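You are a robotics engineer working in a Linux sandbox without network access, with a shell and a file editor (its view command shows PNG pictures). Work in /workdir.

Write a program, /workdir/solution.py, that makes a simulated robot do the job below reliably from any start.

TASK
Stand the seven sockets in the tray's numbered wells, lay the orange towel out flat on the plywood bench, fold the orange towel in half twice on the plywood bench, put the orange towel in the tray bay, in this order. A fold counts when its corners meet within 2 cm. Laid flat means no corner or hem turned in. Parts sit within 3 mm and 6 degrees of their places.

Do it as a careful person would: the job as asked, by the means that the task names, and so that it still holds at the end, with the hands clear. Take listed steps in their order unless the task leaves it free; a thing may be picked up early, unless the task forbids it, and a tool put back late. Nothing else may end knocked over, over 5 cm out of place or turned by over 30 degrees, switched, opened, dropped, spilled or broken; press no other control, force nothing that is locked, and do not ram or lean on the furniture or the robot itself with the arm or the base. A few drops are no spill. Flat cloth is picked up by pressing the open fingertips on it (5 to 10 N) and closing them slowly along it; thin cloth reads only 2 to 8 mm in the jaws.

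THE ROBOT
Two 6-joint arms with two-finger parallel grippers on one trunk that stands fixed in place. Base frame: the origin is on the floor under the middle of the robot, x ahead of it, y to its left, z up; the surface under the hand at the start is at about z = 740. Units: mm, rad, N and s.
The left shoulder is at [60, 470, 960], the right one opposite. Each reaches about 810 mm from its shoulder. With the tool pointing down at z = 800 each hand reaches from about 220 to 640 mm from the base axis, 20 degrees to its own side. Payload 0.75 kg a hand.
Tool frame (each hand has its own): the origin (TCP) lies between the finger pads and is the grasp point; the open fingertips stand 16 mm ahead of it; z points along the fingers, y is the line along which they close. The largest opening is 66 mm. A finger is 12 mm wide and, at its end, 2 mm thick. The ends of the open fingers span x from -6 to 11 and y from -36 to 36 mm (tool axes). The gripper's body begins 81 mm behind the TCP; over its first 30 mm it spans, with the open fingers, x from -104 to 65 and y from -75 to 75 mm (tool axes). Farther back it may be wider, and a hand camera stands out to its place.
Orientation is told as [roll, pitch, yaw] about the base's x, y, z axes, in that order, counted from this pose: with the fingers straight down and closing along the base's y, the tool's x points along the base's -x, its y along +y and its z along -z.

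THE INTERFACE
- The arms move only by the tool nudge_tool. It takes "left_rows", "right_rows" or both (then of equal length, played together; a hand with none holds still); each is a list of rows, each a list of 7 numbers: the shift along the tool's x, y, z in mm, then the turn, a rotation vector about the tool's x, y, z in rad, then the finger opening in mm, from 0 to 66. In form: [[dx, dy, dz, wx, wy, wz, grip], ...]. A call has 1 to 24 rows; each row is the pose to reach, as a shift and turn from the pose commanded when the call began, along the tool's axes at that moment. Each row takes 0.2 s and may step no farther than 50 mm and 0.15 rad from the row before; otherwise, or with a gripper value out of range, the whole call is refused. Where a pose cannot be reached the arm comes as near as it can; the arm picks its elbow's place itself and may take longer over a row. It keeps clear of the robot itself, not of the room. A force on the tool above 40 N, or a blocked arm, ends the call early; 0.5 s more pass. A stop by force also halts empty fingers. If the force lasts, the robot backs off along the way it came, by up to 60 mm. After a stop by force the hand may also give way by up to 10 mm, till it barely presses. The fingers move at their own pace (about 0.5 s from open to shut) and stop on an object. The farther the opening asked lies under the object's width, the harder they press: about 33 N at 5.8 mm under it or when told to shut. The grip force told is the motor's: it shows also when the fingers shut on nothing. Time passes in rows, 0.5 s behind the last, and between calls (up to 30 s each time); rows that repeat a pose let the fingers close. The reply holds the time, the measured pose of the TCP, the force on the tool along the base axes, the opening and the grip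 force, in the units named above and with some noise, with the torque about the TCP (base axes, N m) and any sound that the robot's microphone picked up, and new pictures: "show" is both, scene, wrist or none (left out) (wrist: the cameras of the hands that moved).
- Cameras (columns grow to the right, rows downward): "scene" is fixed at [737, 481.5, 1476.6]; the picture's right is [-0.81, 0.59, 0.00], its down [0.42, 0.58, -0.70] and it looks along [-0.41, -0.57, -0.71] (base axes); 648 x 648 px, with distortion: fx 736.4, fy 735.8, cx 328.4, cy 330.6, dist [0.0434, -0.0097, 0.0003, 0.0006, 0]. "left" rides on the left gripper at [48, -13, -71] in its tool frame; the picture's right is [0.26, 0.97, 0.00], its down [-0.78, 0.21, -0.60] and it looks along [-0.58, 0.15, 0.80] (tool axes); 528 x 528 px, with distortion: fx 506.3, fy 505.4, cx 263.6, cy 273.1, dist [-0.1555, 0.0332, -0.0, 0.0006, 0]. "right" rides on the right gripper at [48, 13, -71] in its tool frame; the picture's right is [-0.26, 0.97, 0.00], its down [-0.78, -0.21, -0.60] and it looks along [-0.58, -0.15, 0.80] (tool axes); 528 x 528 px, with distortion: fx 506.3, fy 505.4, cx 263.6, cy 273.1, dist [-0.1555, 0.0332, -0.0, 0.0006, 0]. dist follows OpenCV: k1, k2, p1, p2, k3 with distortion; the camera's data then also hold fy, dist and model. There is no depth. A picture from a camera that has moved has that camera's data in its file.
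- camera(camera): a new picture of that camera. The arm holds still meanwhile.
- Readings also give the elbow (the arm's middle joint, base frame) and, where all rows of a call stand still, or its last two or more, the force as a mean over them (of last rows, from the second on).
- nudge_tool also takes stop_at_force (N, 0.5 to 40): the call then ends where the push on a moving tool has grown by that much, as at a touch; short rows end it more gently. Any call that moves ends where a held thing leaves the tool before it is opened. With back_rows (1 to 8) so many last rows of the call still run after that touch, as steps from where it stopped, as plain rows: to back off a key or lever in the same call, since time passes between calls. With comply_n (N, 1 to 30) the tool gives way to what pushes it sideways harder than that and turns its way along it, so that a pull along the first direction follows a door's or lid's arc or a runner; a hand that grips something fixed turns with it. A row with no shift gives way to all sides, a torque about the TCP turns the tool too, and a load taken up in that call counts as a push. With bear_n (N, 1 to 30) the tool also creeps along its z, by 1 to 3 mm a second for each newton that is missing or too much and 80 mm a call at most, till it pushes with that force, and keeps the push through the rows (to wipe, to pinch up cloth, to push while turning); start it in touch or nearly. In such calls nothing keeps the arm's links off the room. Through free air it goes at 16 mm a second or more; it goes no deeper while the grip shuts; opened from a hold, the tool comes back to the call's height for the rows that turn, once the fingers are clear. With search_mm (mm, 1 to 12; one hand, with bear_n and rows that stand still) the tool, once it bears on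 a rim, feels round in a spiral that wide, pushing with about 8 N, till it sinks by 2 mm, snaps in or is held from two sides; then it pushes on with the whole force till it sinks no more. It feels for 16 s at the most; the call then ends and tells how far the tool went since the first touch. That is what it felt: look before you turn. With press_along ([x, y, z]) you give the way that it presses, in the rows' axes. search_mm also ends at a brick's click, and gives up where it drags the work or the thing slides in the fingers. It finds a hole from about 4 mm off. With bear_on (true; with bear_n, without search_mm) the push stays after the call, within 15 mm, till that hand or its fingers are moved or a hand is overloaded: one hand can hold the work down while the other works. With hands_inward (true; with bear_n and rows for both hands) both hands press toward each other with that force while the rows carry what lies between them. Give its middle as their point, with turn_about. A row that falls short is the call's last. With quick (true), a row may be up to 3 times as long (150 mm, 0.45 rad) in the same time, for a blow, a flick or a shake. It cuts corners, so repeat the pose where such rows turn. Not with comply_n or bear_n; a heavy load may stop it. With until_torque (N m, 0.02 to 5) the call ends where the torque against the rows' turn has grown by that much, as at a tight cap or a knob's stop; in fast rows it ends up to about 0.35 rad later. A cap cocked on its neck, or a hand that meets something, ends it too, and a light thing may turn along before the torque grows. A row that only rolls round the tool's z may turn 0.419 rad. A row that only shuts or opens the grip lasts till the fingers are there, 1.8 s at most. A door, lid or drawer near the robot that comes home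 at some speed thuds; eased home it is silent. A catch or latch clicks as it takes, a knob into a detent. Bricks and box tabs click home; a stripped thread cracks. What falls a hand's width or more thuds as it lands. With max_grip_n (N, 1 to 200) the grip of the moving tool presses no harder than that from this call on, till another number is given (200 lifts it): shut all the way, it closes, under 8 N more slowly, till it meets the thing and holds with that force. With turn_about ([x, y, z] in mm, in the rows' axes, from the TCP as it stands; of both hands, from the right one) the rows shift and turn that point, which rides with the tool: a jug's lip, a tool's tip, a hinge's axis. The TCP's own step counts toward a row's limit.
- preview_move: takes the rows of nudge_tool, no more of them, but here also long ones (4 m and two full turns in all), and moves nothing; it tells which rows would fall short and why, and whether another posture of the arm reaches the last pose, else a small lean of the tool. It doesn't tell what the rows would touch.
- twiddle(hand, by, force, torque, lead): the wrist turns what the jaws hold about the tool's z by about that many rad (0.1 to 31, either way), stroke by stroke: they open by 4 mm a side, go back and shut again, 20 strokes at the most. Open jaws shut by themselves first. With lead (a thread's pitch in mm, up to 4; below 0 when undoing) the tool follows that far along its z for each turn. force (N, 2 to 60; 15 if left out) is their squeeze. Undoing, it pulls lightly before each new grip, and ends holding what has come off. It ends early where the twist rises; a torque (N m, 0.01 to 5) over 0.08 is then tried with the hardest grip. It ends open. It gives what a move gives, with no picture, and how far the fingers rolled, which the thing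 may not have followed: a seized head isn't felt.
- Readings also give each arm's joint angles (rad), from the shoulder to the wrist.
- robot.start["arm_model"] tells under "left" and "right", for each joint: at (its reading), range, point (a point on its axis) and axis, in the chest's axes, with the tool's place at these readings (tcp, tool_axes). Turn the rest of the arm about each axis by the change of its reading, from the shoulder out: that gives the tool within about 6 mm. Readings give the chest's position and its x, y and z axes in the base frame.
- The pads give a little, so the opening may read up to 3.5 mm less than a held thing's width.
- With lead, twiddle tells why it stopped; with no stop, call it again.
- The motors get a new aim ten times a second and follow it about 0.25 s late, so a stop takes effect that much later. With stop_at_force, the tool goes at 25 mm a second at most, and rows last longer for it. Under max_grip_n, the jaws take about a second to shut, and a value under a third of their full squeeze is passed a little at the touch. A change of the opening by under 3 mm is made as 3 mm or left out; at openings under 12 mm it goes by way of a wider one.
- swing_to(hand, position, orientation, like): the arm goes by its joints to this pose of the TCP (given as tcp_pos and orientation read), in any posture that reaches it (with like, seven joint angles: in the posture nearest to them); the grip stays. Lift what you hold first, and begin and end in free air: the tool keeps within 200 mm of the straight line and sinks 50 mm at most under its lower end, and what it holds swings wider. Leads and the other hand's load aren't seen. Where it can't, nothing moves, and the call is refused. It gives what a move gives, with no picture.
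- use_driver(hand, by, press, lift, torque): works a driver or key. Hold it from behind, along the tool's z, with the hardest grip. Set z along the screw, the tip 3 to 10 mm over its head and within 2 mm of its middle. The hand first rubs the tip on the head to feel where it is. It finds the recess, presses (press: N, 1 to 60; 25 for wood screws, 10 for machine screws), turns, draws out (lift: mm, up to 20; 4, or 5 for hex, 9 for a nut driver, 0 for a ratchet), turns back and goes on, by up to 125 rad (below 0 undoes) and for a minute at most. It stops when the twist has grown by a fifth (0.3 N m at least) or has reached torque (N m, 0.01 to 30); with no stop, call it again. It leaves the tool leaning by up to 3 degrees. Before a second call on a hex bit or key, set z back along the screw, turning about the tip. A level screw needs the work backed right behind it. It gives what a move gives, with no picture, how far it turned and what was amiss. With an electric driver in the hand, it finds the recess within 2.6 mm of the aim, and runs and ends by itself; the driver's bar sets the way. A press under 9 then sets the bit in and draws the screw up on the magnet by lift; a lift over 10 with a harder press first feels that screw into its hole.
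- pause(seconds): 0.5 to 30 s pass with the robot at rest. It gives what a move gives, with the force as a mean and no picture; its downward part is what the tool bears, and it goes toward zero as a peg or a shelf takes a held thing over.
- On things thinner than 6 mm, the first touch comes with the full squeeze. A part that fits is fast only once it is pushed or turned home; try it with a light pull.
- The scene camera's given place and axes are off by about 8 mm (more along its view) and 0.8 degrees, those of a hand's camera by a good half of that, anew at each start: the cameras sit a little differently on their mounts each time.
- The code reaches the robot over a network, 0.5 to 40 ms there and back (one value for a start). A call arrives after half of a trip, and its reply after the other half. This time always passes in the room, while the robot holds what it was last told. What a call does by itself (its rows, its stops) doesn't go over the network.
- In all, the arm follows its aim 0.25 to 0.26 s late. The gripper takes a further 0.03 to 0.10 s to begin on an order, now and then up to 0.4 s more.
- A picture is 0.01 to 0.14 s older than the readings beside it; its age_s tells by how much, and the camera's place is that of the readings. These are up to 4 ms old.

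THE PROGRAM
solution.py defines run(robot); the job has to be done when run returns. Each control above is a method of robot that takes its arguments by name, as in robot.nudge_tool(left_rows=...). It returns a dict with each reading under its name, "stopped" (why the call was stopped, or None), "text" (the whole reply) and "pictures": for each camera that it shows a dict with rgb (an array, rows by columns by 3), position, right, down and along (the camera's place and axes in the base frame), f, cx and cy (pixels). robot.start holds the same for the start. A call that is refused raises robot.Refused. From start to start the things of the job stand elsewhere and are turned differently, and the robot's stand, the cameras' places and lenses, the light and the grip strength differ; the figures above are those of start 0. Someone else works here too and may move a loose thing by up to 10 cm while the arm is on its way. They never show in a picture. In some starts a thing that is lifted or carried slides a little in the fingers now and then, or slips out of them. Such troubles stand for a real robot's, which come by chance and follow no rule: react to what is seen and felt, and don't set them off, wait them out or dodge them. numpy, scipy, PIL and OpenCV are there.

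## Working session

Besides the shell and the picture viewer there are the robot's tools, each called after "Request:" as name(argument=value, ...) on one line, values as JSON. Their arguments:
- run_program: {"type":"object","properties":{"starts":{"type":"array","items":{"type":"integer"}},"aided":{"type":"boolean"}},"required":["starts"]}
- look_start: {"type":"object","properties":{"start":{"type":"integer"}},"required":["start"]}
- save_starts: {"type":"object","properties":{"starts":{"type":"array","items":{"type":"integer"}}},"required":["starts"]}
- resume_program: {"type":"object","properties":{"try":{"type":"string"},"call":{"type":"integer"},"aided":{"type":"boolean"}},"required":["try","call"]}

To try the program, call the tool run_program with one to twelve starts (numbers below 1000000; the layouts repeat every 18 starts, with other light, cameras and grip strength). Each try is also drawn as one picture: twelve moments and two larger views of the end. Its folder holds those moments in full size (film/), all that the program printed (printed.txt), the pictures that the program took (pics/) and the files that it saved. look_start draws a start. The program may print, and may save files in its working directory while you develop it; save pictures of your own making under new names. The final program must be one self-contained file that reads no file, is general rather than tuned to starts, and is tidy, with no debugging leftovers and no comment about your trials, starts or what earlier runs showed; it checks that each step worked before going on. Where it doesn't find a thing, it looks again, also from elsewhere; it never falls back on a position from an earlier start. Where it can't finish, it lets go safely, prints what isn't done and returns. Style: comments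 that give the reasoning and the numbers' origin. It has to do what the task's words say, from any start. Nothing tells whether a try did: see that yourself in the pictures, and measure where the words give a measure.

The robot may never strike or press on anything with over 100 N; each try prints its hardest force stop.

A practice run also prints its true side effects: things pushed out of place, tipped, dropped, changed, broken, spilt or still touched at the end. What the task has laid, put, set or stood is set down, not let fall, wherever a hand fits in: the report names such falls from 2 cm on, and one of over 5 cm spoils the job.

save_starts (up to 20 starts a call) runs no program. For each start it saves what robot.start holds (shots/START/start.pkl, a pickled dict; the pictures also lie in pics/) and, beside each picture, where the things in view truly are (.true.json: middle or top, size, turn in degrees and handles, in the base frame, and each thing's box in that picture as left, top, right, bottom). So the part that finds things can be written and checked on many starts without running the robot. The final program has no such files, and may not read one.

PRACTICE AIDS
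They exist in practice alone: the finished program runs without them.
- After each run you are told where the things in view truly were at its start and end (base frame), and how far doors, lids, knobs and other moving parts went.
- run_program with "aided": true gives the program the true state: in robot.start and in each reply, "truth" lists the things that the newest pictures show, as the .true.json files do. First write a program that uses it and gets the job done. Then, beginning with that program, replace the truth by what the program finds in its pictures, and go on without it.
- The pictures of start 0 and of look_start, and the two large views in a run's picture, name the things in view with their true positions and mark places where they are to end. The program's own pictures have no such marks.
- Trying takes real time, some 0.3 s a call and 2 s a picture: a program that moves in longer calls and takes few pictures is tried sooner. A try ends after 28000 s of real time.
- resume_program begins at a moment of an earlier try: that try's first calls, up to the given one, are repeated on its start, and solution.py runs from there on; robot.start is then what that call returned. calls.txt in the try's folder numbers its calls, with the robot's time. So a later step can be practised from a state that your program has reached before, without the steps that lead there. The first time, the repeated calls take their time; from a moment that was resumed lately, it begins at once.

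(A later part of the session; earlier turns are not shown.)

```bash
cd /workdir; sed -n 1,330p src/f_towel.py
```

```text
# ======================================================================================
# The towel
# ======================================================================================

LONG, SHORT, THICK = 434.0, 290.0, 4.0      # the towel, measured in pictures
DIAGONAL = float(np.hypot(LONG, SHORT))
# Fingertips tend to slide over flat cloth. Set down on either side of a corner, this far from
# its point, they push its hems up instead.
INSET, STRADDLE = 21.0, 64.0
SPAN = 410.0        # between the hands when a long hem is just taut
# Where the left hand lays its corner, from the bench's edge and from the tray's side: this it
# reaches wherever the tray stands, clear of the tray and of the robot's stand.
NEAR, SIDE = 85.0, 44.0
HEM_INSET = 25.0    # from a corner to where a hand takes the hem
END_PINCH = {1: (0.1, 42.0), 2: (0.19, 42.0), 4: (0.34, 46.0)}      # by layers: the hand's roll and opening
ROUNDS = 24         # a job without mishap takes seven


class Tip:
    """A point of the towel's outline that may be a corner."""

    def __init__(self, point, inward, score):
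        self.point, self.inward, self.score = point, inward, score

    @property
    def hold(self):
        return self.point + INSET * self.inward


class Shape:
    """The towel's outline on the bench, as points 1 mm apart, counter-clockwise."""

    def __init__(self, grid, mask, views=()):
        self.views = views
        contour = max(cv2.findContours(mask.astype(np.uint8), cv2.RETR_EXTERNAL, cv2.CHAIN_APPROX_NONE)[0], key=len)
        ring = ndimage.gaussian_filter1d(grid.place(contour[:, 0, ::-1]), 1.2, axis=0, mode="wrap")
        self.area = cv2.contourArea(ring.astype(np.float32), True)
        ring, self.area = ring[::int(np.sign(self.area)) or 1], abs(self.area)
        run = np.r_[0, np.cumsum(np.linalg.norm(np.diff(ring, axis=0), axis=1))]
        steps = np.arange(run[-1])
        self.ring = np.c_[np.interp(steps, run, ring[:, 0]), np.interp(steps, run, ring[:, 1]), np.full(len(steps), BENCH)]
        self.middle = at(grid.place(np.argwhere(mask).mean(0)), BENCH)

    def straight(self, index, way):
        """The outline leaving a point: a point on it, its direction and how far it runs straight."""
        line = None
        for length in (20, 26, 34, 44, 58, 75, 100):
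            points = self.ring[(index + way * np.arange(4, length)) % len(self.ring)]
            mean = points.mean(0)
            along = np.linalg.svd(points - mean, full_matrices=False)[2][0]
            if line and np.abs(np.cross(points - mean, along)[:, 2]).max() > 1.3:
                break
            line = mean, along * np.sign(along @ (points[-1] - points[0])), length
        return line

    def tips(self):
        """The outline's points, scored by how like a corner they are.

        Two hems meet sharply, square or (where the corner is creased) narrower, and run on
        straight; where folds make a point, it is blunt or its sides bend.
        """
        back, ahead = (np.roll(self.ring, k, 0) - self.ring for k in (16, -16))
        bend = np.arctan2(np.cross(ahead, back)[:, 2], (ahead * back).sum(1)) % (2 * np.pi)
        found = []
        for index in np.flatnonzero((bend == ndimage.minimum_filter1d(bend, 25, mode="wrap")) & (bend < 2.3)):
            (p, a, run_a), (q, b, run_b) = self.straight(index, 1), self.straight(index, -1)
            angle = np.arccos(np.clip(a @ b, -1, 1))
            meet = p + a * np.cross(q - p, b)[2] / (np.cross(a, b)[2] + 1e-9)
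            blunt = norm(meet - self.ring[index]) * np.tan(angle / 2)
            square = np.exp(-((angle - np.pi / 2) / (0.22 if angle > np.pi / 2 else 0.75)) ** 2)
            score = square * np.sqrt(min(run_a, 60) * min(run_b, 60)) / 60 / (1 + (blunt / 4) ** 2)
            found.append(Tip(self.ring[index], unit(a + b), max(score, 0.02)))
            found[-1].features = (angle, blunt, run_a, run_b)  #DBG
        return sorted(found, key=lambda tip: -tip.score)

    def box(self):
        """Corners of the smallest rectangle round it: near left, near right, far right, far left."""
        corners = cv2.boxPoints(cv2.minAreaRect(self.ring[:, :2].astype(np.float32)))
        corners = np.c_[corners, np.full(4, BENCH)]
        return corners[np.argsort([(bearing(c - corners.mean(0)) - np.pi / 2) % (2 * np.pi) for c in corners])]

    def corners(self):
        """The outline's points that reach farthest into the corners of its box."""
        box = self.box()
        outward = [unit(unit(c - box[k - 1]) + unit(c - box[(k + 1) % 4])) for k, c in enumerate(box)]
        return [Tip(self.ring[(self.ring @ out).argmax()], -out, 1.0) for out in outward]

    def fits(self, length, width, short, over, bent=22):
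        """True if this is a rectangle with straight sides, none too short or too long by so much.

        short may be a pair, for the long and the short sides.
        """
        corners = np.array([tip.point for tip in self.corners()])
        sides = np.linalg.norm(corners - np.roll(corners, -1, 0), axis=1)
        sides = np.roll(sides, int(sides[0] < sides[1])).reshape(2, 2) - [length, width]
        rim = np.linspace(corners, np.roll(corners, -1, 0), 16).reshape(-1, 1, 3)
        bow = np.linalg.norm(rim - self.ring, axis=2).min(1).max()
        dbg("fits", length, width, sides.ravel(), bow, self.area / length / width) if abs(self.area / length / width - 1) < 0.2 else None  #DBG
        return (sides + short).min() > 0 and sides.max() < over and bow < bent and self.area > 0.96 * length * width

    def is_flat(self):
        """A corner turned in shortens a short hem by 20 mm or more; a long one may just be wavy."""
        return self.fits(LONG, SHORT, (30, 16), 12)

    def flap_over(self, a, b):
        """The point of a flap that lies across the hem from a to b, or None.

        Where cloth stands out beyond a hem, the hem shows as a dark line if it is uppermost.
        """
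        along, across = unit(b - a), np.cross(UP, unit(b - a))
        beyond, line = (self.ring - a) @ across, np.linspace(a, b, 60)
        ring = self.ring[:, :2].astype(np.float32)
        inside = line[[cv2.pointPolygonTest(ring, (float(x), float(y)), True) > 10 for x, y, _ in line]]
        if beyond.max() < 40 or (self.middle - a) @ across > 0 or len(inside) < 8:
            return None
        part, offsets = np.linspace(0, 1, 40)[:, None], np.arange(-14, 15, 1.5)
        stretch = inside[-1] - part * along * min(norm(inside[-1] - inside[0]), 120) + 10 * UP
        lines = np.array([stretch + (p + part * (q - p)) * across for p in offsets for q in offsets])
        seam = max(view.agreement(lines, lines + along, 1.2).max() for view in self.views)
        dbg("seam", float(seam))  #DBG
        return None if seam > 0.62 else self.ring[beyond.argmax()]      # a free hem scores about 0.8, none 0.2


class TowelWork(Cell):
    """Spreads the towel, folds it and lays it in the bay."""

    def __init__(self, robot):
        super().__init__(robot)
        self.let_go_at = []     # where the hands last let go of the towel, and how sure that it was a corner
        self.steps = []         # what was done to spread it since it last hung from one point
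        self.shirt = None       # a map of the blue shirt that lies beside the free bench
        self.random = np.random.default_rng(0)

    def spot(self, x, y, z=0.0):
        """A point of the free bench right of the tray: x from the bench's edge, y from the tray's side."""
        return self.tray.place(-250 + x, -TRAY_HALF[1] - y, z)

    def measure(self, point):
        """The inverse of spot."""
        x, y, z = self.tray.local(point)
        return np.array([x + 250, -TRAY_HALF[1] - y, z])

    def in_wells(self):
        return [Socket(size, self.tray.well(size) - WELL_DEPTH * UP) for size in SIZES]

    # ---- finding ----

    def scan(self, near=None):
        """Look down on the towel until its whole outline has been seen."""
        grid = Grid(self.spot(-90, 700), self.spot(560, -330), 1.0)
        points, cover, views = grid.points(BENCH + THICK), np.full(grid.shape, np.inf), []
        blue = self.shirt[1] if self.shirt else np.zeros(grid.shape, bool)
        searches = [self.spot(x, y) for x, y in ((170, 230), (330, 120), (330, 400), (100, 480), (200, -150))]
        target, mask, tried = searches.pop(0) if near is None else near, None, []
        for _ in range(8):
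            arm = self.look_down(target, 450) or self.look_down(target, 330)
            tried.append(target)
            if arm:
                view = self.look(arm)
                orange, seen = view.resample(points, view.orange(self.tray))
                cover = np.where(seen, np.minimum(cover, orange), cover)    # folds hide bench, never the reverse
                r, _, b = cv2.split(cv2.blur(view.resample(points)[0], (5, 5)).astype(float))
                blue = np.where(seen & (orange < 0.3), 0.75 * b > r + 5, blue)
                views.append(view)
            labels, count = ndimage.label(ndimage.binary_closing(np.isfinite(cover) & (cover > 0.3), iterations=3))
            sizes = np.bincount(labels.ravel())[1:]
            if not count or sizes.max() < 2000:
                if not searches:
                    break
                target = searches.pop(0)
                continue
            mask = ndimage.binary_fill_holes(labels == 1 + sizes.argmax())
            unseen = points[ndimage.binary_dilation(mask, iterations=3) & ~mask & np.isinf(cover)]
            if len(unseen) < 12:
                break
            # Aim a little beyond the unseen stretch that lies farthest from all aims so far.
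            edge = unseen[np.min([np.linalg.norm(unseen - aim, axis=1) for aim in tried], 0).argmax()]
            target = unseen[np.linalg.norm(unseen - edge, axis=1) < 250].mean(0)
        if mask is None:
            raise Stuck("the towel is not to be seen")
        self.shirt = grid, ndimage.binary_opening(blue, iterations=3)
        shape = Shape(grid, mask, views)
        dbg_scan(self, grid, mask, shape)  #DBG
        return shape

    # ---- handling ----

    def free_for(self, pose, opening):
        """True if a hand in this pose touches nothing but the towel: the shirt would come along."""
        grid, blue = self.shirt
        near = pose[0] + np.array([(x, y, TIP) for x in (-18, 0, 18) for y in np.linspace(-1, 1, 7) * (opening / 2 + 14)]) @ pose[1].T
        return not grid.read(blue, near).any() and self.clearance((pose[0] + 3 * UP, pose[1]), opening, self.in_wells()) > 3

    def pinch_pose(self, arm, point, along, goal=None, turned=0.0, opening=STRADDLE):
        """The best pose for a pinch whose ridge runs about along this direction, or None.

        The wrist must be left room to turn the cloth by an angle on its way to goal.
        """
        best, out = (np.inf, None), arm.outward(point)
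        swing = 0.0 if goal is None else turned - wrap(arm.outward(goal) - out)
        for off in (0, -0.25, 0.25, -0.5, 0.5) if self.measure(point)[0] > 6 else ():
            towards = out + wrap(bearing(along) + off - out, np.pi)
            for yaw in (towards, towards + np.pi):
                spin = max(abs(wrap(yaw - out)), abs(wrap(yaw - out) + swing))
                pose = arm.holding_pose(point + THICK * UP, yaw, towards, most=0.7) if spin < 2.75 else None
                if pose and self.free_for(pose, opening):
                    cost = 2 * abs(off) + 0.2 * spin + norm(lean_and_yaw(pose[1])[0])
                    best = min(best, (cost, pose), key=lambda option: option[0])
        return best[1]

    def touch(self, arm, pose, opening, force):
        """Bring the fingertips just over the cloth. Returns the options that press them down on it."""
        self.park(*[other for other in self.arms if other is not arm and other.grip > 0])
        self.travel(arm, (pose[0] + 45 * UP, pose[1]), grip=opening)
        miss = self.creep(arm, (pose[0] + 3 * UP, pose[1]), -UP, (20, 8, 0))
        dbg("touch miss", miss)  #DBG
        return dict(bear_n=force, press_along=[float(k) for k in arm.command[1].T @ -UP])

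    def pinch(self, arm, pose, opening=STRADDLE, force=5.0, follow=np.zeros(3)):
        """Press the fingertips on the cloth and close them slowly. True if cloth is in the jaws.

        The hand moves by follow for each millimetre that a finger closes.
        """
        press = self.touch(arm, pose, opening, force)
        if force > 5:
            self.set_grip(arm, opening, 6, **press)
            dbg('pressed', arm.tip, 'outer z', arm.tip[2] - BENCH - arm.gap / 2 * abs(arm.pose[1][2, 1]), arm.force)  #DBG
        for _ in range(3):      # cloth that slides off a pad is taken for a loss, and halts the fingers
            grips = np.r_[[arm.gap] * 5, np.linspace(arm.gap - 4, 0, 12), 0, 0]
            (pos, axes), closed = arm.goal, (arm.gap - np.maximum(grips, 8)).clip(0) / 2
            if not self.play({arm: [(pos + k * follow, axes) for k in closed]}, {arm: grips}, **press):
                break
        dbg("pinch", arm.name, "tip", arm.tip, "lean", norm(lean_and_yaw(pose[1])[0]), "force", arm.force, "GAP", arm.gap)  #DBG
        return arm.gap > 1.0

    def rolled_pose(self, arm, tip, way, roll, opening, most=0.76, yaw=None):
        """The pose that closes along way, with the finger on that side raised by roll; or None.

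        To reach out, it leans only about the closing line, which leaves the roll as it is.
        It has room to follow that finger while it closes.
        """
        out = arm.outward(tip)
        towards = out + wrap(bearing(way) + np.pi / 2 - out, np.pi)
        yaw = towards if yaw is None else yaw + wrap(towards - yaw, np.pi)
        for pitch in np.arange(0, most, 0.03):
            axes = turn(roll * np.cross(way, UP)) @ tool_axes(yaw, pitch, towards)
            pos = tip - TIP * axes[:, 2] + 5.4 * abs(axes[2, 0]) * UP
            if all(arm.reaches(pos + k * opening * way - 6 * k * UP, axes) for k in (0, 0.6)) and self.free_for((pos, axes), opening):
                return pos, axes
        return None

    def end_pose(self, arm, end, way, layers):
        """The pose with one fingertip on the bench before the towel's end and the other on its layers.

        way points into the cloth. None if out of reach.
        """
        most, opening = END_PINCH[layers]
        poses = (self.rolled_pose(arm, end - 8 * way + opening / 2 * (np.cos(roll) * way + np.sin(roll) * UP), way, roll, opening,
                                  0.76 if layers == 1 else 0.31) for roll in (most, most - 0.04, most - 0.08))
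        return next((pose for pose in poses if pose), None)

    def pinch_end(self, arm, pose, way, layers):
        """Push a folded end up against the finger that stays on it. True if all layers are in the jaws."""
        self.pinch(arm, pose, END_PINCH[layers][1], 10.0, way - abs(pose[1][2, 1]) * UP)
        return arm.gap > 2.0 * layers - (layers == 1)

    def sweep(self, routes, speed=150.0, **options):
        """Lead the fingertips through lists of (point, yaw), the arms in step, at this many mm/s."""
        routes = {arm: [(arm.goal[0] + TIP * arm.goal[1][:, 2], lean_and_yaw(arm.goal[1])[1])] + list(route)
                  for arm, route in routes.items()}
        paths = {arm: [] for arm in routes}
        for leg in range(len(next(iter(routes.values()))) - 1):
            count = max(int(np.ceil(norm(route[leg + 1][0] - route[leg][0]) / (0.2 * speed) + 1e-6)) for route in routes.values())
            for arm, route in routes.items():
                (a, _), (b, _) = route[leg:leg + 2]
                yaw_a, yaw_b = (arm.outward(p) + wrap(yaw - arm.outward(p)) for p, yaw in route[leg:leg + 2])
                for k in np.arange(1, count + 1) / count:
                    paths[arm].append(self.carrying_pose(arm, a + k * (b - a), yaw_a + k * (yaw_b - yaw_a)))
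        return self.play({arm: path + path[-1:] for arm, path in paths.items()}, **options)

    @staticmethod
    def carrying_pose(arm, tip, yaw):
        """The most upright pose for the fingertips at a point, or as near to it as they come."""
        out = arm.outward(tip)
        towards = out + np.pi * (norm((tip - arm.shoulder)[:2]) < 300)
        for short in range(0, 400, 5):
            pose = arm.holding_pose(tip - short * heading(out), yaw, towards, most=1.7, slack=10)
            if pose:
                return pose
        raise Stuck(f"the {arm.name} hand does not reach {tip.round()}")

    def release(self, *arms, opening=30.0):
        """Open the fingers and raise the hands."""
        self.play({arm: [arm.goal] * 4 for arm in arms}, {arm: np.linspace(8, opening, 4) for arm in arms})
        self.lift_off(*arms)

    def lift_off(self, *arms):
        self.play({arm: arm.glide(arm.goal, (arm.goal[0] + 70 * UP, arm.goal[1]), 20) for arm in arms})

    def give_up_hold(self):
        """After a miss or a slip: lower what still hangs in a hand onto the free bench, and let go."""
        for arm in self.arms:
            if arm.grip == 0 and arm.gap > 1.0 and arm.tip[2] > BENCH + 40:
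                self.park(self.other(arm)) if self.other(arm).gap <= 1.0 else None
                yaw = lean_and_yaw(arm.goal[1])[1]
                self.sweep({arm: [(at(self.spot(230, 200), arm.tip[2]), yaw), (self.spot(80, 90, 40), yaw)]})
        for arm in self.arms:
            if arm.grip < OPEN:
                self.release(arm)

    def trail_pose(self, tip):
        """The right hand's pinch for trail (or None), the line's two ends and the turn on the way."""
        start, end = self.spot(392, 412), self.spot(55, 15)
        turned = wrap(bearing(start - end) - bearing(tip.inward))
        return self.pinch_pose(self.right, tip.hold, tip.inward, end, turned), start, end, turned

    def trail(self, tip):
        """Hang the towel from a tip and lay it out in a line that ends where the left hand reaches.

        What hangs lowest, and so trails last, is always a corner.
        """
        arm, (pose, start, end, turned) = self.right, self.trail_pose(tip)
        self.steps = []
        if not self.pinch(arm, pose):
            return self.give_up_hold()
        yaw = lean_and_yaw(pose[1])[1]
        route = [(at(tip.hold, BENCH + 160), yaw), ((tip.hold + start) / 2 + 400 * UP, yaw + turned / 2), (start + 540 * UP, yaw + turned / 2)]
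        route += [(start + k * (end - start) + z * UP, yaw + turned * (1 + k) / 2) for k, z in ((0, 490), (0.25, 400), (0.7, 170), (1, 10))]
        if self.sweep({arm: route}):
            return self.give_up_hold()
```

```bash
cd /workdir; sed -n 331,680p src/f_towel.py
```

```text
        self.let_go_at = [(arm.tip, tip.score)]
        self.release(arm)

    def abreast(self, yaws, *stages, side=SIDE):
        """Lead both hands through stages of (x, height, distance between them), side by side."""
        return self.sweep({arm: [(self.spot(x, side + span * (arm is self.right), z), yaws[arm]) for x, z, span in stages]
                           for arm in self.arms})

    def lift_by_two(self, poses):
        """Pinch with both hands and raise them a little. True if both hold the towel."""
        return (all(self.pinch(arm, poses[arm]) for arm in self.arms)
                and not self.sweep({arm: [(at(arm.tip, BENCH + 90), lean_and_yaw(arm.goal[1])[1])] for arm in self.arms})
                and min(arm.gap for arm in self.arms) > 1.0)

    def shake_out(self, tips, poses, yaws):
        """Lift the towel by two tips, draw it taut between them and lay it down towards the robot."""
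        left, right = self.arms
        if not self.lift_by_two(poses) or self.abreast(yaws, (200, 350, norm(left.tip - right.tip) - 15)):
            return self.give_up_hold()
        diagonal = norm(tips[0].point - tips[1].point) > LONG + 20
        span, near, side = (DIAGONAL - 2 * INSET, 52, 24) if diagonal else (SPAN, NEAR, SIDE)      # short of the shirt
        self.steps.append("diagonal" if diagonal else "hem")
        # Touching down as far ahead as the left hand reaches leaves a way to drag the free hem straight.
        far = next(x for x in range(390, 150, -5)
                   if left.holding_pose(self.spot(x, side, 260), yaws[left], left.outward(self.spot(x, side)), most=1.7, slack=10))
        stages = (far, 320), (far, 270), (far - 25, 215), (near + 40, 45), (near, 10)
        if self.abreast(yaws, *[(x, z, span) for x, z in stages], side=side):
            return self.give_up_hold()
        self.let_go_at = [(arm.tip, 1.0 if diagonal else tip.score) for arm, tip in zip(self.arms, tips)]
        self.release(left, right)

    def hem_poses(self, shape):
        """Each hand's pinch of the near hem, close to its corner; None if out of reach."""
        a, b = (tip.point for tip in shape.corners()[:2])
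        poses = {}
        for arm, point in ((self.left, a + HEM_INSET * unit(b - a)), (self.right, b + HEM_INSET * unit(a - b))):
            point = shape.ring[np.linalg.norm(shape.ring - point, axis=1).argmin()]
            poses[arm] = self.measure(point)[0] > 10 and self.end_pose(arm, point, np.cross(UP, unit(b - a)), 1)
        return poses if all(poses.values()) else None

    def hang_over_edge(self, shape, side):
        """Lift the towel by its near hem and lower its free hem behind the bench's edge.

        Drawn over that edge, a hem cannot tuck under. Returns the hands' yaws and distance, or None.
        """
        a, b = (tip.point for tip in shape.corners()[:2])
        poses, way = self.hem_poses(shape), np.cross(UP, unit(b - a))
        yaws = {arm: lean_and_yaw(poses[arm][1])[1] + self.tray.yaw - bearing(way) for arm in self.arms}
        if not all(self.pinch_end(arm, poses[arm], way, 1) for arm in self.arms):
            return None
        tell(self, 'hem pinched')  #DBG
        span = min(LONG, norm(a - b) + 28) - 2 * HEM_INSET + 14     # the soft arms yield 14 mm to keep the hem taut
        for stages in (((60, 150), (-25, 315)), ((-25, 215),)):
            if self.abreast(yaws, *[(x, z, span) for x, z in stages], side=side):
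                return None
            self.wait(0.7)      # lets the swing die down
        return yaws, span

    # ---- spreading ----

    def pair_poses(self, a, b):
        """Each hand's pinch of two tips and its yaw for laying them down; None if out of reach."""
        line, poses, yaws = bearing(b.point - a.point), {}, {}
        for arm, tip, inward in ((self.left, a, line), (self.right, b, line + np.pi)):
            # With the line between the hands along the bench's edge, the cloth leaves each hand half forward.
            turned = wrap(-np.pi / 2 - line) + wrap(inward + arm.side * np.pi / 4 - bearing(tip.inward))
            poses[arm] = self.pinch_pose(arm, tip.hold, tip.inward, self.spot(NEAR, 230 - 195 * arm.side), turned)
            if poses[arm] is None:
                return None
            yaws[arm] = lean_and_yaw(poses[arm][1])[1] + turned
        return poses, yaws

    def best_pair(self, tips):
        """The two tips that promise most, with their pinches; None if no pair is worth a try."""
        options = []
        for a in tips:
            for b in tips:
                span = norm(a.point - b.point)
                if span > SHORT + 10 and (a.point - b.point)[1] > 0.3 * span:
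                    # A long hem is the aim. Only opposite corners lie farther apart; laid down
                    # from those, the towel shows all four.
                    if span < LONG + 20:
                        options.append((np.interp(span, (SHORT + 10, LONG - 30), (0.4, 1)) * a.score * b.score, a, b))
                    elif "diagonal" not in self.steps:
                        options.append((0.1 + 0.02 * (a.score + b.score) + 1e-4 * span, a, b))
        for worth, a, b in sorted(options, key=lambda option: -option[0]):
            plan = worth > 0.06 and self.pair_poses(a, b)
            if plan:
                dbg("PAIR", worth, a.point, b.point)  #DBG
                return ((a, b), *plan)
        return None

    def spread(self, shape):
        """Take the towel a step nearer to lying flat."""
        tips, (a, b, _, _) = shape.tips(), (tip.point for tip in shape.corners())
        if shape.area > 0.68 * LONG * SHORT and (a - b) @ heading(self.tray.yaw + np.pi / 2) > max(330, 0.9 * norm(a - b)):
            if not self.hem_poses(shape) and self.steps.count("drag") < 2 and self.drag(shape, self.spot(45, 30)):
                return self.steps.append("drag")
            if self.hem_poses(shape) and self.steps.count("turn") < 4:
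                self.steps.append("turn")
                return self.turn_over(shape)
        if "hem" not in self.steps and self.steps.count("pair") < 4:
            for point, score in self.let_go_at:     # a corner stays creased from the pinch
                for tip in sorted(tips, key=lambda tip: norm(tip.hold - point))[:1]:
                    tip.score = max(tip.score, 0.9 * score) if norm(tip.hold - point) < 30 else tip.score
            pair = self.best_pair(tips)
            if pair:
                flap = shape.flap_over(*(tip.point for tip in pair[0])) if self.steps[-1:] == ["diagonal"] else None
                if flap is not None and self.peel(min(tips, key=lambda tip: norm(tip.point - flap)), pair[0][0]):
                    return None
                self.steps.append("pair")
                return self.shake_out(*pair)
        # What stays rolled up along a diagonal is hung from one of its sides.
        ends = [point for point, _ in self.let_go_at] if self.steps[-1:] == ["diagonal"] else []
        tips = [tip for tip in tips if self.trail_pose(tip)[0]]
        if not tips:
            return self.upset(shape)
        # Chance has a say, so that a pinch that fails is not tried for ever.
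        return self.trail(max(tips, key=lambda tip: (0.15 + tip.score) * norm(tip.point - shape.middle) * self.random.uniform(0.6, 1)
                              * (0.3 if any(norm(tip.hold - end) < 40 for end in ends) else 1)))

    def peel(self, flap, corner):
        """Turn a flap back off the hem that starts at corner; lifted, the hem would carry it like a washing line.

        False if the flap is out of reach.
        """
        arm, goal = self.right, self.spot(-25, self.measure(corner.point)[1] + 0.85 * norm(flap.point - corner.point), 25)
        turned = 0.6 * wrap(bearing(goal - corner.point) - bearing(flap.point - corner.point))
        pose = self.pinch_pose(arm, flap.hold, flap.inward, goal, turned)
        if pose is None:
            return False
        self.steps.append("peel")
        if self.pinch(arm, pose):
            yaw, way = lean_and_yaw(pose[1])[1], goal - flap.hold
            self.sweep({arm: [(flap.hold + k * way + z * UP, yaw + k * turned) for k, z in ((0.1, 70), (0.4, 130), (0.8, 80), (1, 0))]})
        self.give_up_hold()
        return True

    def turn_over(self, shape):
        """Comb out a towel that lies nearly flat: hang it by its near hem and lay it down forwards."""
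        left, side, hold = self.left, SIDE - 4, self.hang_over_edge(shape, SIDE - 4)
        if hold is None:
            return self.give_up_hold()
        yaws, span = hold
        # The left hand lets go as low as it can while the free hem comes up on the bench.
        ends = [(300, 20), (300, 40)] + [(x, 65) for x in range(300, 100, -10)]
        poses = (left.holding_pose(self.spot(x, side, z), yaws[left], left.outward(self.spot(x, side)), most=1.7, slack=10) for x, z in ends)
        x, z = next(end for end, pose in zip(ends, poses) if pose and self.clearance(pose, 30.0, self.in_wells()) > 3)
        arc = [((215 + k * k * (x - 215)) * np.sin(k * np.pi / 2), z + (215 - z) * np.cos(k * np.pi / 2), span) for k in np.arange(1, 7) / 6]
        dbg('turn end', x, z)  #DBG
        if self.abreast(yaws, *arc, side=side):
            return self.give_up_hold()
        self.let_go_at = []
        self.release(*self.arms, opening=40.0)

    def drag(self, shape, place):
        """Draw the nearly flat towel along by its leading hem, until its near left corner is at place."""
        corner = shape.corners()[0].point
        way, inward = place - corner, np.cross(UP, np.roll(shape.ring, -15, 0) - np.roll(shape.ring, 15, 0))
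        leading = [(point, unit(normal)) for point, normal in zip(shape.ring[::12], inward[::12])
                   if unit(normal) @ unit(way) < -0.6 and self.measure(point)[0] > 10]
        # Pulled in line with that corner, the towel does not swivel about it.
        for point, normal in sorted(leading, key=lambda hold: abs(np.cross(hold[0] - corner, way)[2])):
            for arm in self.arms:
                pose = self.end_pose(arm, point, normal, 1)
                goal = point + 30 * normal + way + 15 * unit(way)
                if pose and self.rolled_pose(arm, goal + 15 * UP, normal, 0.0, 50.0):
                    if self.pinch_end(arm, pose, normal, 1):
                        yaw = lean_and_yaw(pose[1])[1]
                        self.sweep({arm: [(at(arm.tip, BENCH + 30), yaw), (goal + 30 * UP, yaw), (goal + 15 * UP, yaw)]}, 100)
                    self.give_up_hold()
                    tell(self, 'dragged')  #DBG
                    return True
        return False

    def upset(self, shape):
        """Lift the towel by its top layer alone, so that any folds fall open, and lay it on the free bench."""
        inward = [unit(shape.middle - point) for point in shape.ring[::40]]
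        places = [(shape.middle, heading(k * np.pi / 4)) for k in range(4)]
        places += [(point + 45 * way, way) for point, way in zip(shape.ring[::40], inward)]
        self.random.shuffle(places)
        self.steps, self.let_go_at = [], []
        for point, along in places:
            for arm in self.arms[::-1]:
                # The layers' height is not known: the fingers feel their way down from above them.
                pose = self.pinch_pose(arm, at(point, BENCH + 30), along, opening=44.0)
                if pose and self.clearance((pose[0] - 18 * UP, pose[1]), 44.0, self.in_wells()) > 3:
                    if self.pinch(arm, pose, 44.0, 7.0):
                        self.sweep({arm: [(at(point, BENCH + 470), lean_and_yaw(pose[1])[1])]})
                    return self.give_up_hold()
        raise Stuck("the towel lies out of reach")

    # ---- folding ----

    def corner_in(self, view, guess, inward):
        """The square corner near guess, with hems along the tray's sides, that fits a picture best.

        The hems tell where it is even when its point is hidden.
        """
        signs = np.sign([inward @ heading(self.tray.yaw), inward @ heading(self.tray.yaw + np.pi / 2)])
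        steps = np.arange(-50.0, 71)
        points = (guess + steps[:, None, None] * signs[0] * heading(self.tray.yaw)
                  + steps[:, None] * signs[1] * heading(self.tray.yaw + np.pi / 2))
        orange, seen = view.resample(points, view.orange(self.tray))
        votes = np.where(orange > 0.3, 1.0, -1.0) * seen
        inside = votes[::-1, ::-1].cumsum(0).cumsum(1)[::-1, ::-1]
        return points[np.unravel_index((inside - 3 * (np.abs(steps[:, None]) + np.abs(steps))).argmax(), inside.shape)]

    def laying_axes(self, arm, point, way):
        """How to hold an end that is to fall along way: with the finger on that side as high as reach allows."""
        poses = (self.rolled_pose(arm, point, way, roll, 8.0, yaw=lean_and_yaw(arm.goal[1])[1]) for roll in np.arange(0.12, -0.4, -0.06))
        return next((pose[1] for pose in poses if pose), arm.goal[1])

    def steer(self, tips, axes):
        """Bring fingertips to points, allowing for the lag that their last move left.

        What two hands lag towards each other is the pull of the hem, and is left alone.
        """
        lags = {arm: arm.goal[0] - arm.pose[0] for arm in tips}
        sideways, paths = np.mean([lag[1] for lag in lags.values()]), {}
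        for arm, lag in lags.items():
            twist = arm.goal[1] @ arm.pose[1].T
            paths[arm] = arm.glide(arm.goal, (tips[arm] - TIP * axes[arm][:, 2] + [lag[0], sideways, lag[2]], twist @ axes[arm]), 16)
        return self.play({arm: path + path[-1:] for arm, path in paths.items()})

    def lay_end(self, arm, way, layers):
        """Pin the layers with one finger while the other opens along way, and the held end falls after it."""
        press = dict(bear_n=5.0, press_along=[float(k) for k in arm.command[1].T @ -UP])
        self.set_grip(arm, 0.0, 6, **press)
        dbg('pinned', arm.name, self.measure(arm.tip), arm.gap)  #DBG
        (pos, axes), grips = arm.goal, np.linspace(arm.gap + 8, END_PINCH[layers][1] + 6, 9)
        along = axes[:, 1] * np.sign(axes[:, 1] @ way)
        path = [(pos + (grip - arm.gap) / 2 * along, axes) for grip in grips]
        self.play({arm: path + path[-1:]}, {arm: np.r_[grips, grips[-1]]}, **press)
        dbg('opened', arm.name, self.measure(arm.tip - arm.gap / 2 * along), self.measure(arm.tip + arm.gap / 2 * along))  #DBG

    def fold_across(self, shape):
        """Halve the flat towel's width.

        The left hand does not reach the far hem. So the towel is hung from its near hem and laid
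        down forwards, and the held half is drawn back over the other.
        """
        ahead, leftward = heading(self.tray.yaw), heading(self.tray.yaw + np.pi / 2)
        hold = self.hang_over_edge(shape, SIDE + 4)
        for stages in (((65, 200), (176, 178)), ((165, 135), (105, 105))):
            if hold is None or self.abreast(hold[0], *[(x, z, hold[1]) for x, z in stages], side=SIDE + 4):
                return self.give_up_hold()
            self.wait(0.5)
        tell(self, 'f1 drawn')  #DBG
        # The upper layer will have the shorter way round the second fold, so it is set off by half of that.
        lanes = {arm: self.measure(arm.tip)[1] - P['dy'] for arm in self.arms}
        corners = {arm: self.spot(40, lanes[arm] - 18 * arm.side, THICK) for arm in self.arms}
        axes = {arm: self.laying_axes(arm, self.spot(72, lanes[arm], 12), -ahead) for arm in self.arms}
        # The hands stay high until they are over their places: rubbing, one layer would take the other along.
        for short, height in ((50, 75), (P['dx'] + 6, 50), (P['dx'], 30), (P['dx'], 18)):
            if self.steer({arm: self.spot(self.measure(corners[arm])[0] + short, lanes[arm], height) for arm in self.arms}, axes):
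                return self.give_up_hold()
            if height > 40:
                corners = {arm: self.corner_in(self.look(arm), corners[arm], ahead - arm.side * leftward) for arm in self.arms}
                dbg('corners', spots(self, np.array(list(corners.values()))))  #DBG
        tell(self, 'f1 over')  #DBG
        for arm in self.arms:
            self.lay_end(arm, -ahead, 1)
        tell(self, 'f1 laid')  #DBG
        self.lift_off(*self.arms)

    def fold_along(self, shape):
        """Lay the right end of the folded strip on its left end.

        It is carried low: hanging high from one point, its sides would curl into a tube.
        """
        arm, (a, b, c, d) = self.right, (tip.point for tip in shape.corners())
        way = unit(a - b)
        across = np.cross(way, UP)
        pose = self.end_pose(arm, b + P['hold'] * unit(c - b), way, 2)
        if pose is None or not self.pinch_end(arm, pose, way, 2):
            return self.give_up_hold()
        tell(self, 'f2 pinched')  #DBG
        hold, yaw = at(arm.tip, BENCH), lean_and_yaw(pose[1])[1]
        goal = a + ((hold - b) @ across - P['fx']) * across - P['fy'] * way
        dbg('f2 goal', spots(self, np.array([a, b, c, d, hold, goal])))  #DBG
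        route = [(hold + 25 * way + 55 * UP, yaw), (hold + 55 * way + 70 * UP, yaw), (goal - 30 * way + 70 * UP, yaw)]
        axes = {arm: self.laying_axes(arm, goal + 22 * UP, way)}
        if self.sweep({arm: route}) or any(self.steer({arm: goal - k * way + z * UP}, axes) for k, z in ((8, 55), (0, 40), (0, 28))):
            return self.give_up_hold()
        tell(self, 'f2 over')  #DBG
        self.lay_end(arm, way, 2)
        tell(self, 'f2 laid')  #DBG
        self.lift_off(arm)

    def stow(self, shape):
        """Carry the folded towel into the bay by its open end, which keeps the layers together.

        Where the left hand does not reach that end, the right one takes it and turns it about.
        """
        a, b, c, d = (tip.point for tip in shape.corners())
        way = unit(b + c - a - d)
        goals = {arm: self.tray.place(BAY_X, 68 * arm.side, TRAY_FLOOR) for arm in self.arms}
        plans = ((arm, part, self.end_pose(arm, a + part * (d - a), way, 4)) for part in (0.45, 0.4, 0.35, 0.3) for arm in self.arms
                 if arm.holding_pose(goals[arm], 0, arm.outward(goals[arm]), most=0.5))
        arm, part, pose = next((plan for plan in plans if plan[2]), (None,) * 3)
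        if pose is None:
            return self.upset(shape)
        if not self.pinch_end(arm, pose, way, 4):
            return self.give_up_hold()
        tell(self, 'st pinched')  #DBG
        goal = goals[arm] + arm.side * (part - 0.5) * (SHORT / 2) * heading(self.tray.yaw)
        hold, yaw, trailing = at(arm.tip, BENCH), lean_and_yaw(pose[1])[1], heading(self.tray.yaw - arm.side * np.pi / 2)
        route = [(hold + 30 * way + 90 * UP, yaw), (hold + 60 * way + 265 * UP, yaw)]
        yaw += bearing(trailing) - bearing(way)
        route += [(goal + 160 * trailing + 255 * UP, yaw)]
        # The fold touches down near the bay's end, and the hand comes down on an arc round it.
        arc = [(goal + k * trailing + z * UP, yaw) for k, z in ((160, 193), (135, 168), (80, 150), (33, 108), (8, 55))]
        if self.sweep({arm: route}) or self.sweep({arm: arc}, 100):
            return self.give_up_hold()
        self.steer({arm: goal + 28 * UP}, {arm: self.laying_axes(arm, goal + 22 * UP, -trailing)})
        tell(self, 'st over')  #DBG
        self.lay_end(arm, -trailing, 4)
        tell(self, 'st laid')  #DBG
        self.lift_off(arm)

    def handle_towel(self):
        """Spread, fold and stow the towel, going by its outline after each step.

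        A step that missed is tried again; one that spoilt the folds sends the work back to spreading.
        """
        steps = (self.spread, self.fold_across, self.fold_along, self.stow)
        stage, repeats = 0, 0
        for _ in range(ROUNDS):
            shape = self.scan((self.spot(170, 230), self.spot(120, 240), self.spot(120, 140), self.tray.pos)[stage])
            in_bay = (np.abs(self.tray.local(shape.ring) - [BAY_X, 0, 0])[:, :2] < BAY_HALF + 12).all()     # its top is seen a little too large
            packet = shape.fits(LONG / 2, SHORT / 2, *((45, 30) if in_bay else (25, 30)), 32)
            flat = shape.is_flat() and self.hem_poses(shape)
            shown = (True, flat, shape.fits(LONG, SHORT / 2, 22, 22, 28), packet, packet and in_bay)
            before, stage = stage, max(k for k in (0, 1, stage, stage + 1) if shown[k])
            repeats = repeats + 1 if stage == before > 0 else 0
            self.steps, self.let_go_at = ([], []) if stage else (self.steps, self.let_go_at)
            dbg("STAGE", before, stage, repeats, self.steps)  #DBG
            closeups(self, shape, before, stage)  #DBG
            if stage == len(steps):
                return shape
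            if (stage < before and shape.area < 0.6 * LONG * SHORT) or repeats > 2:
                stage = 0
                self.upset(shape)
            else:
                steps[stage](shape)
        raise Stuck("the towel is not " + ("laid flat", "folded", "folded twice", "in the bay")[stage])
```

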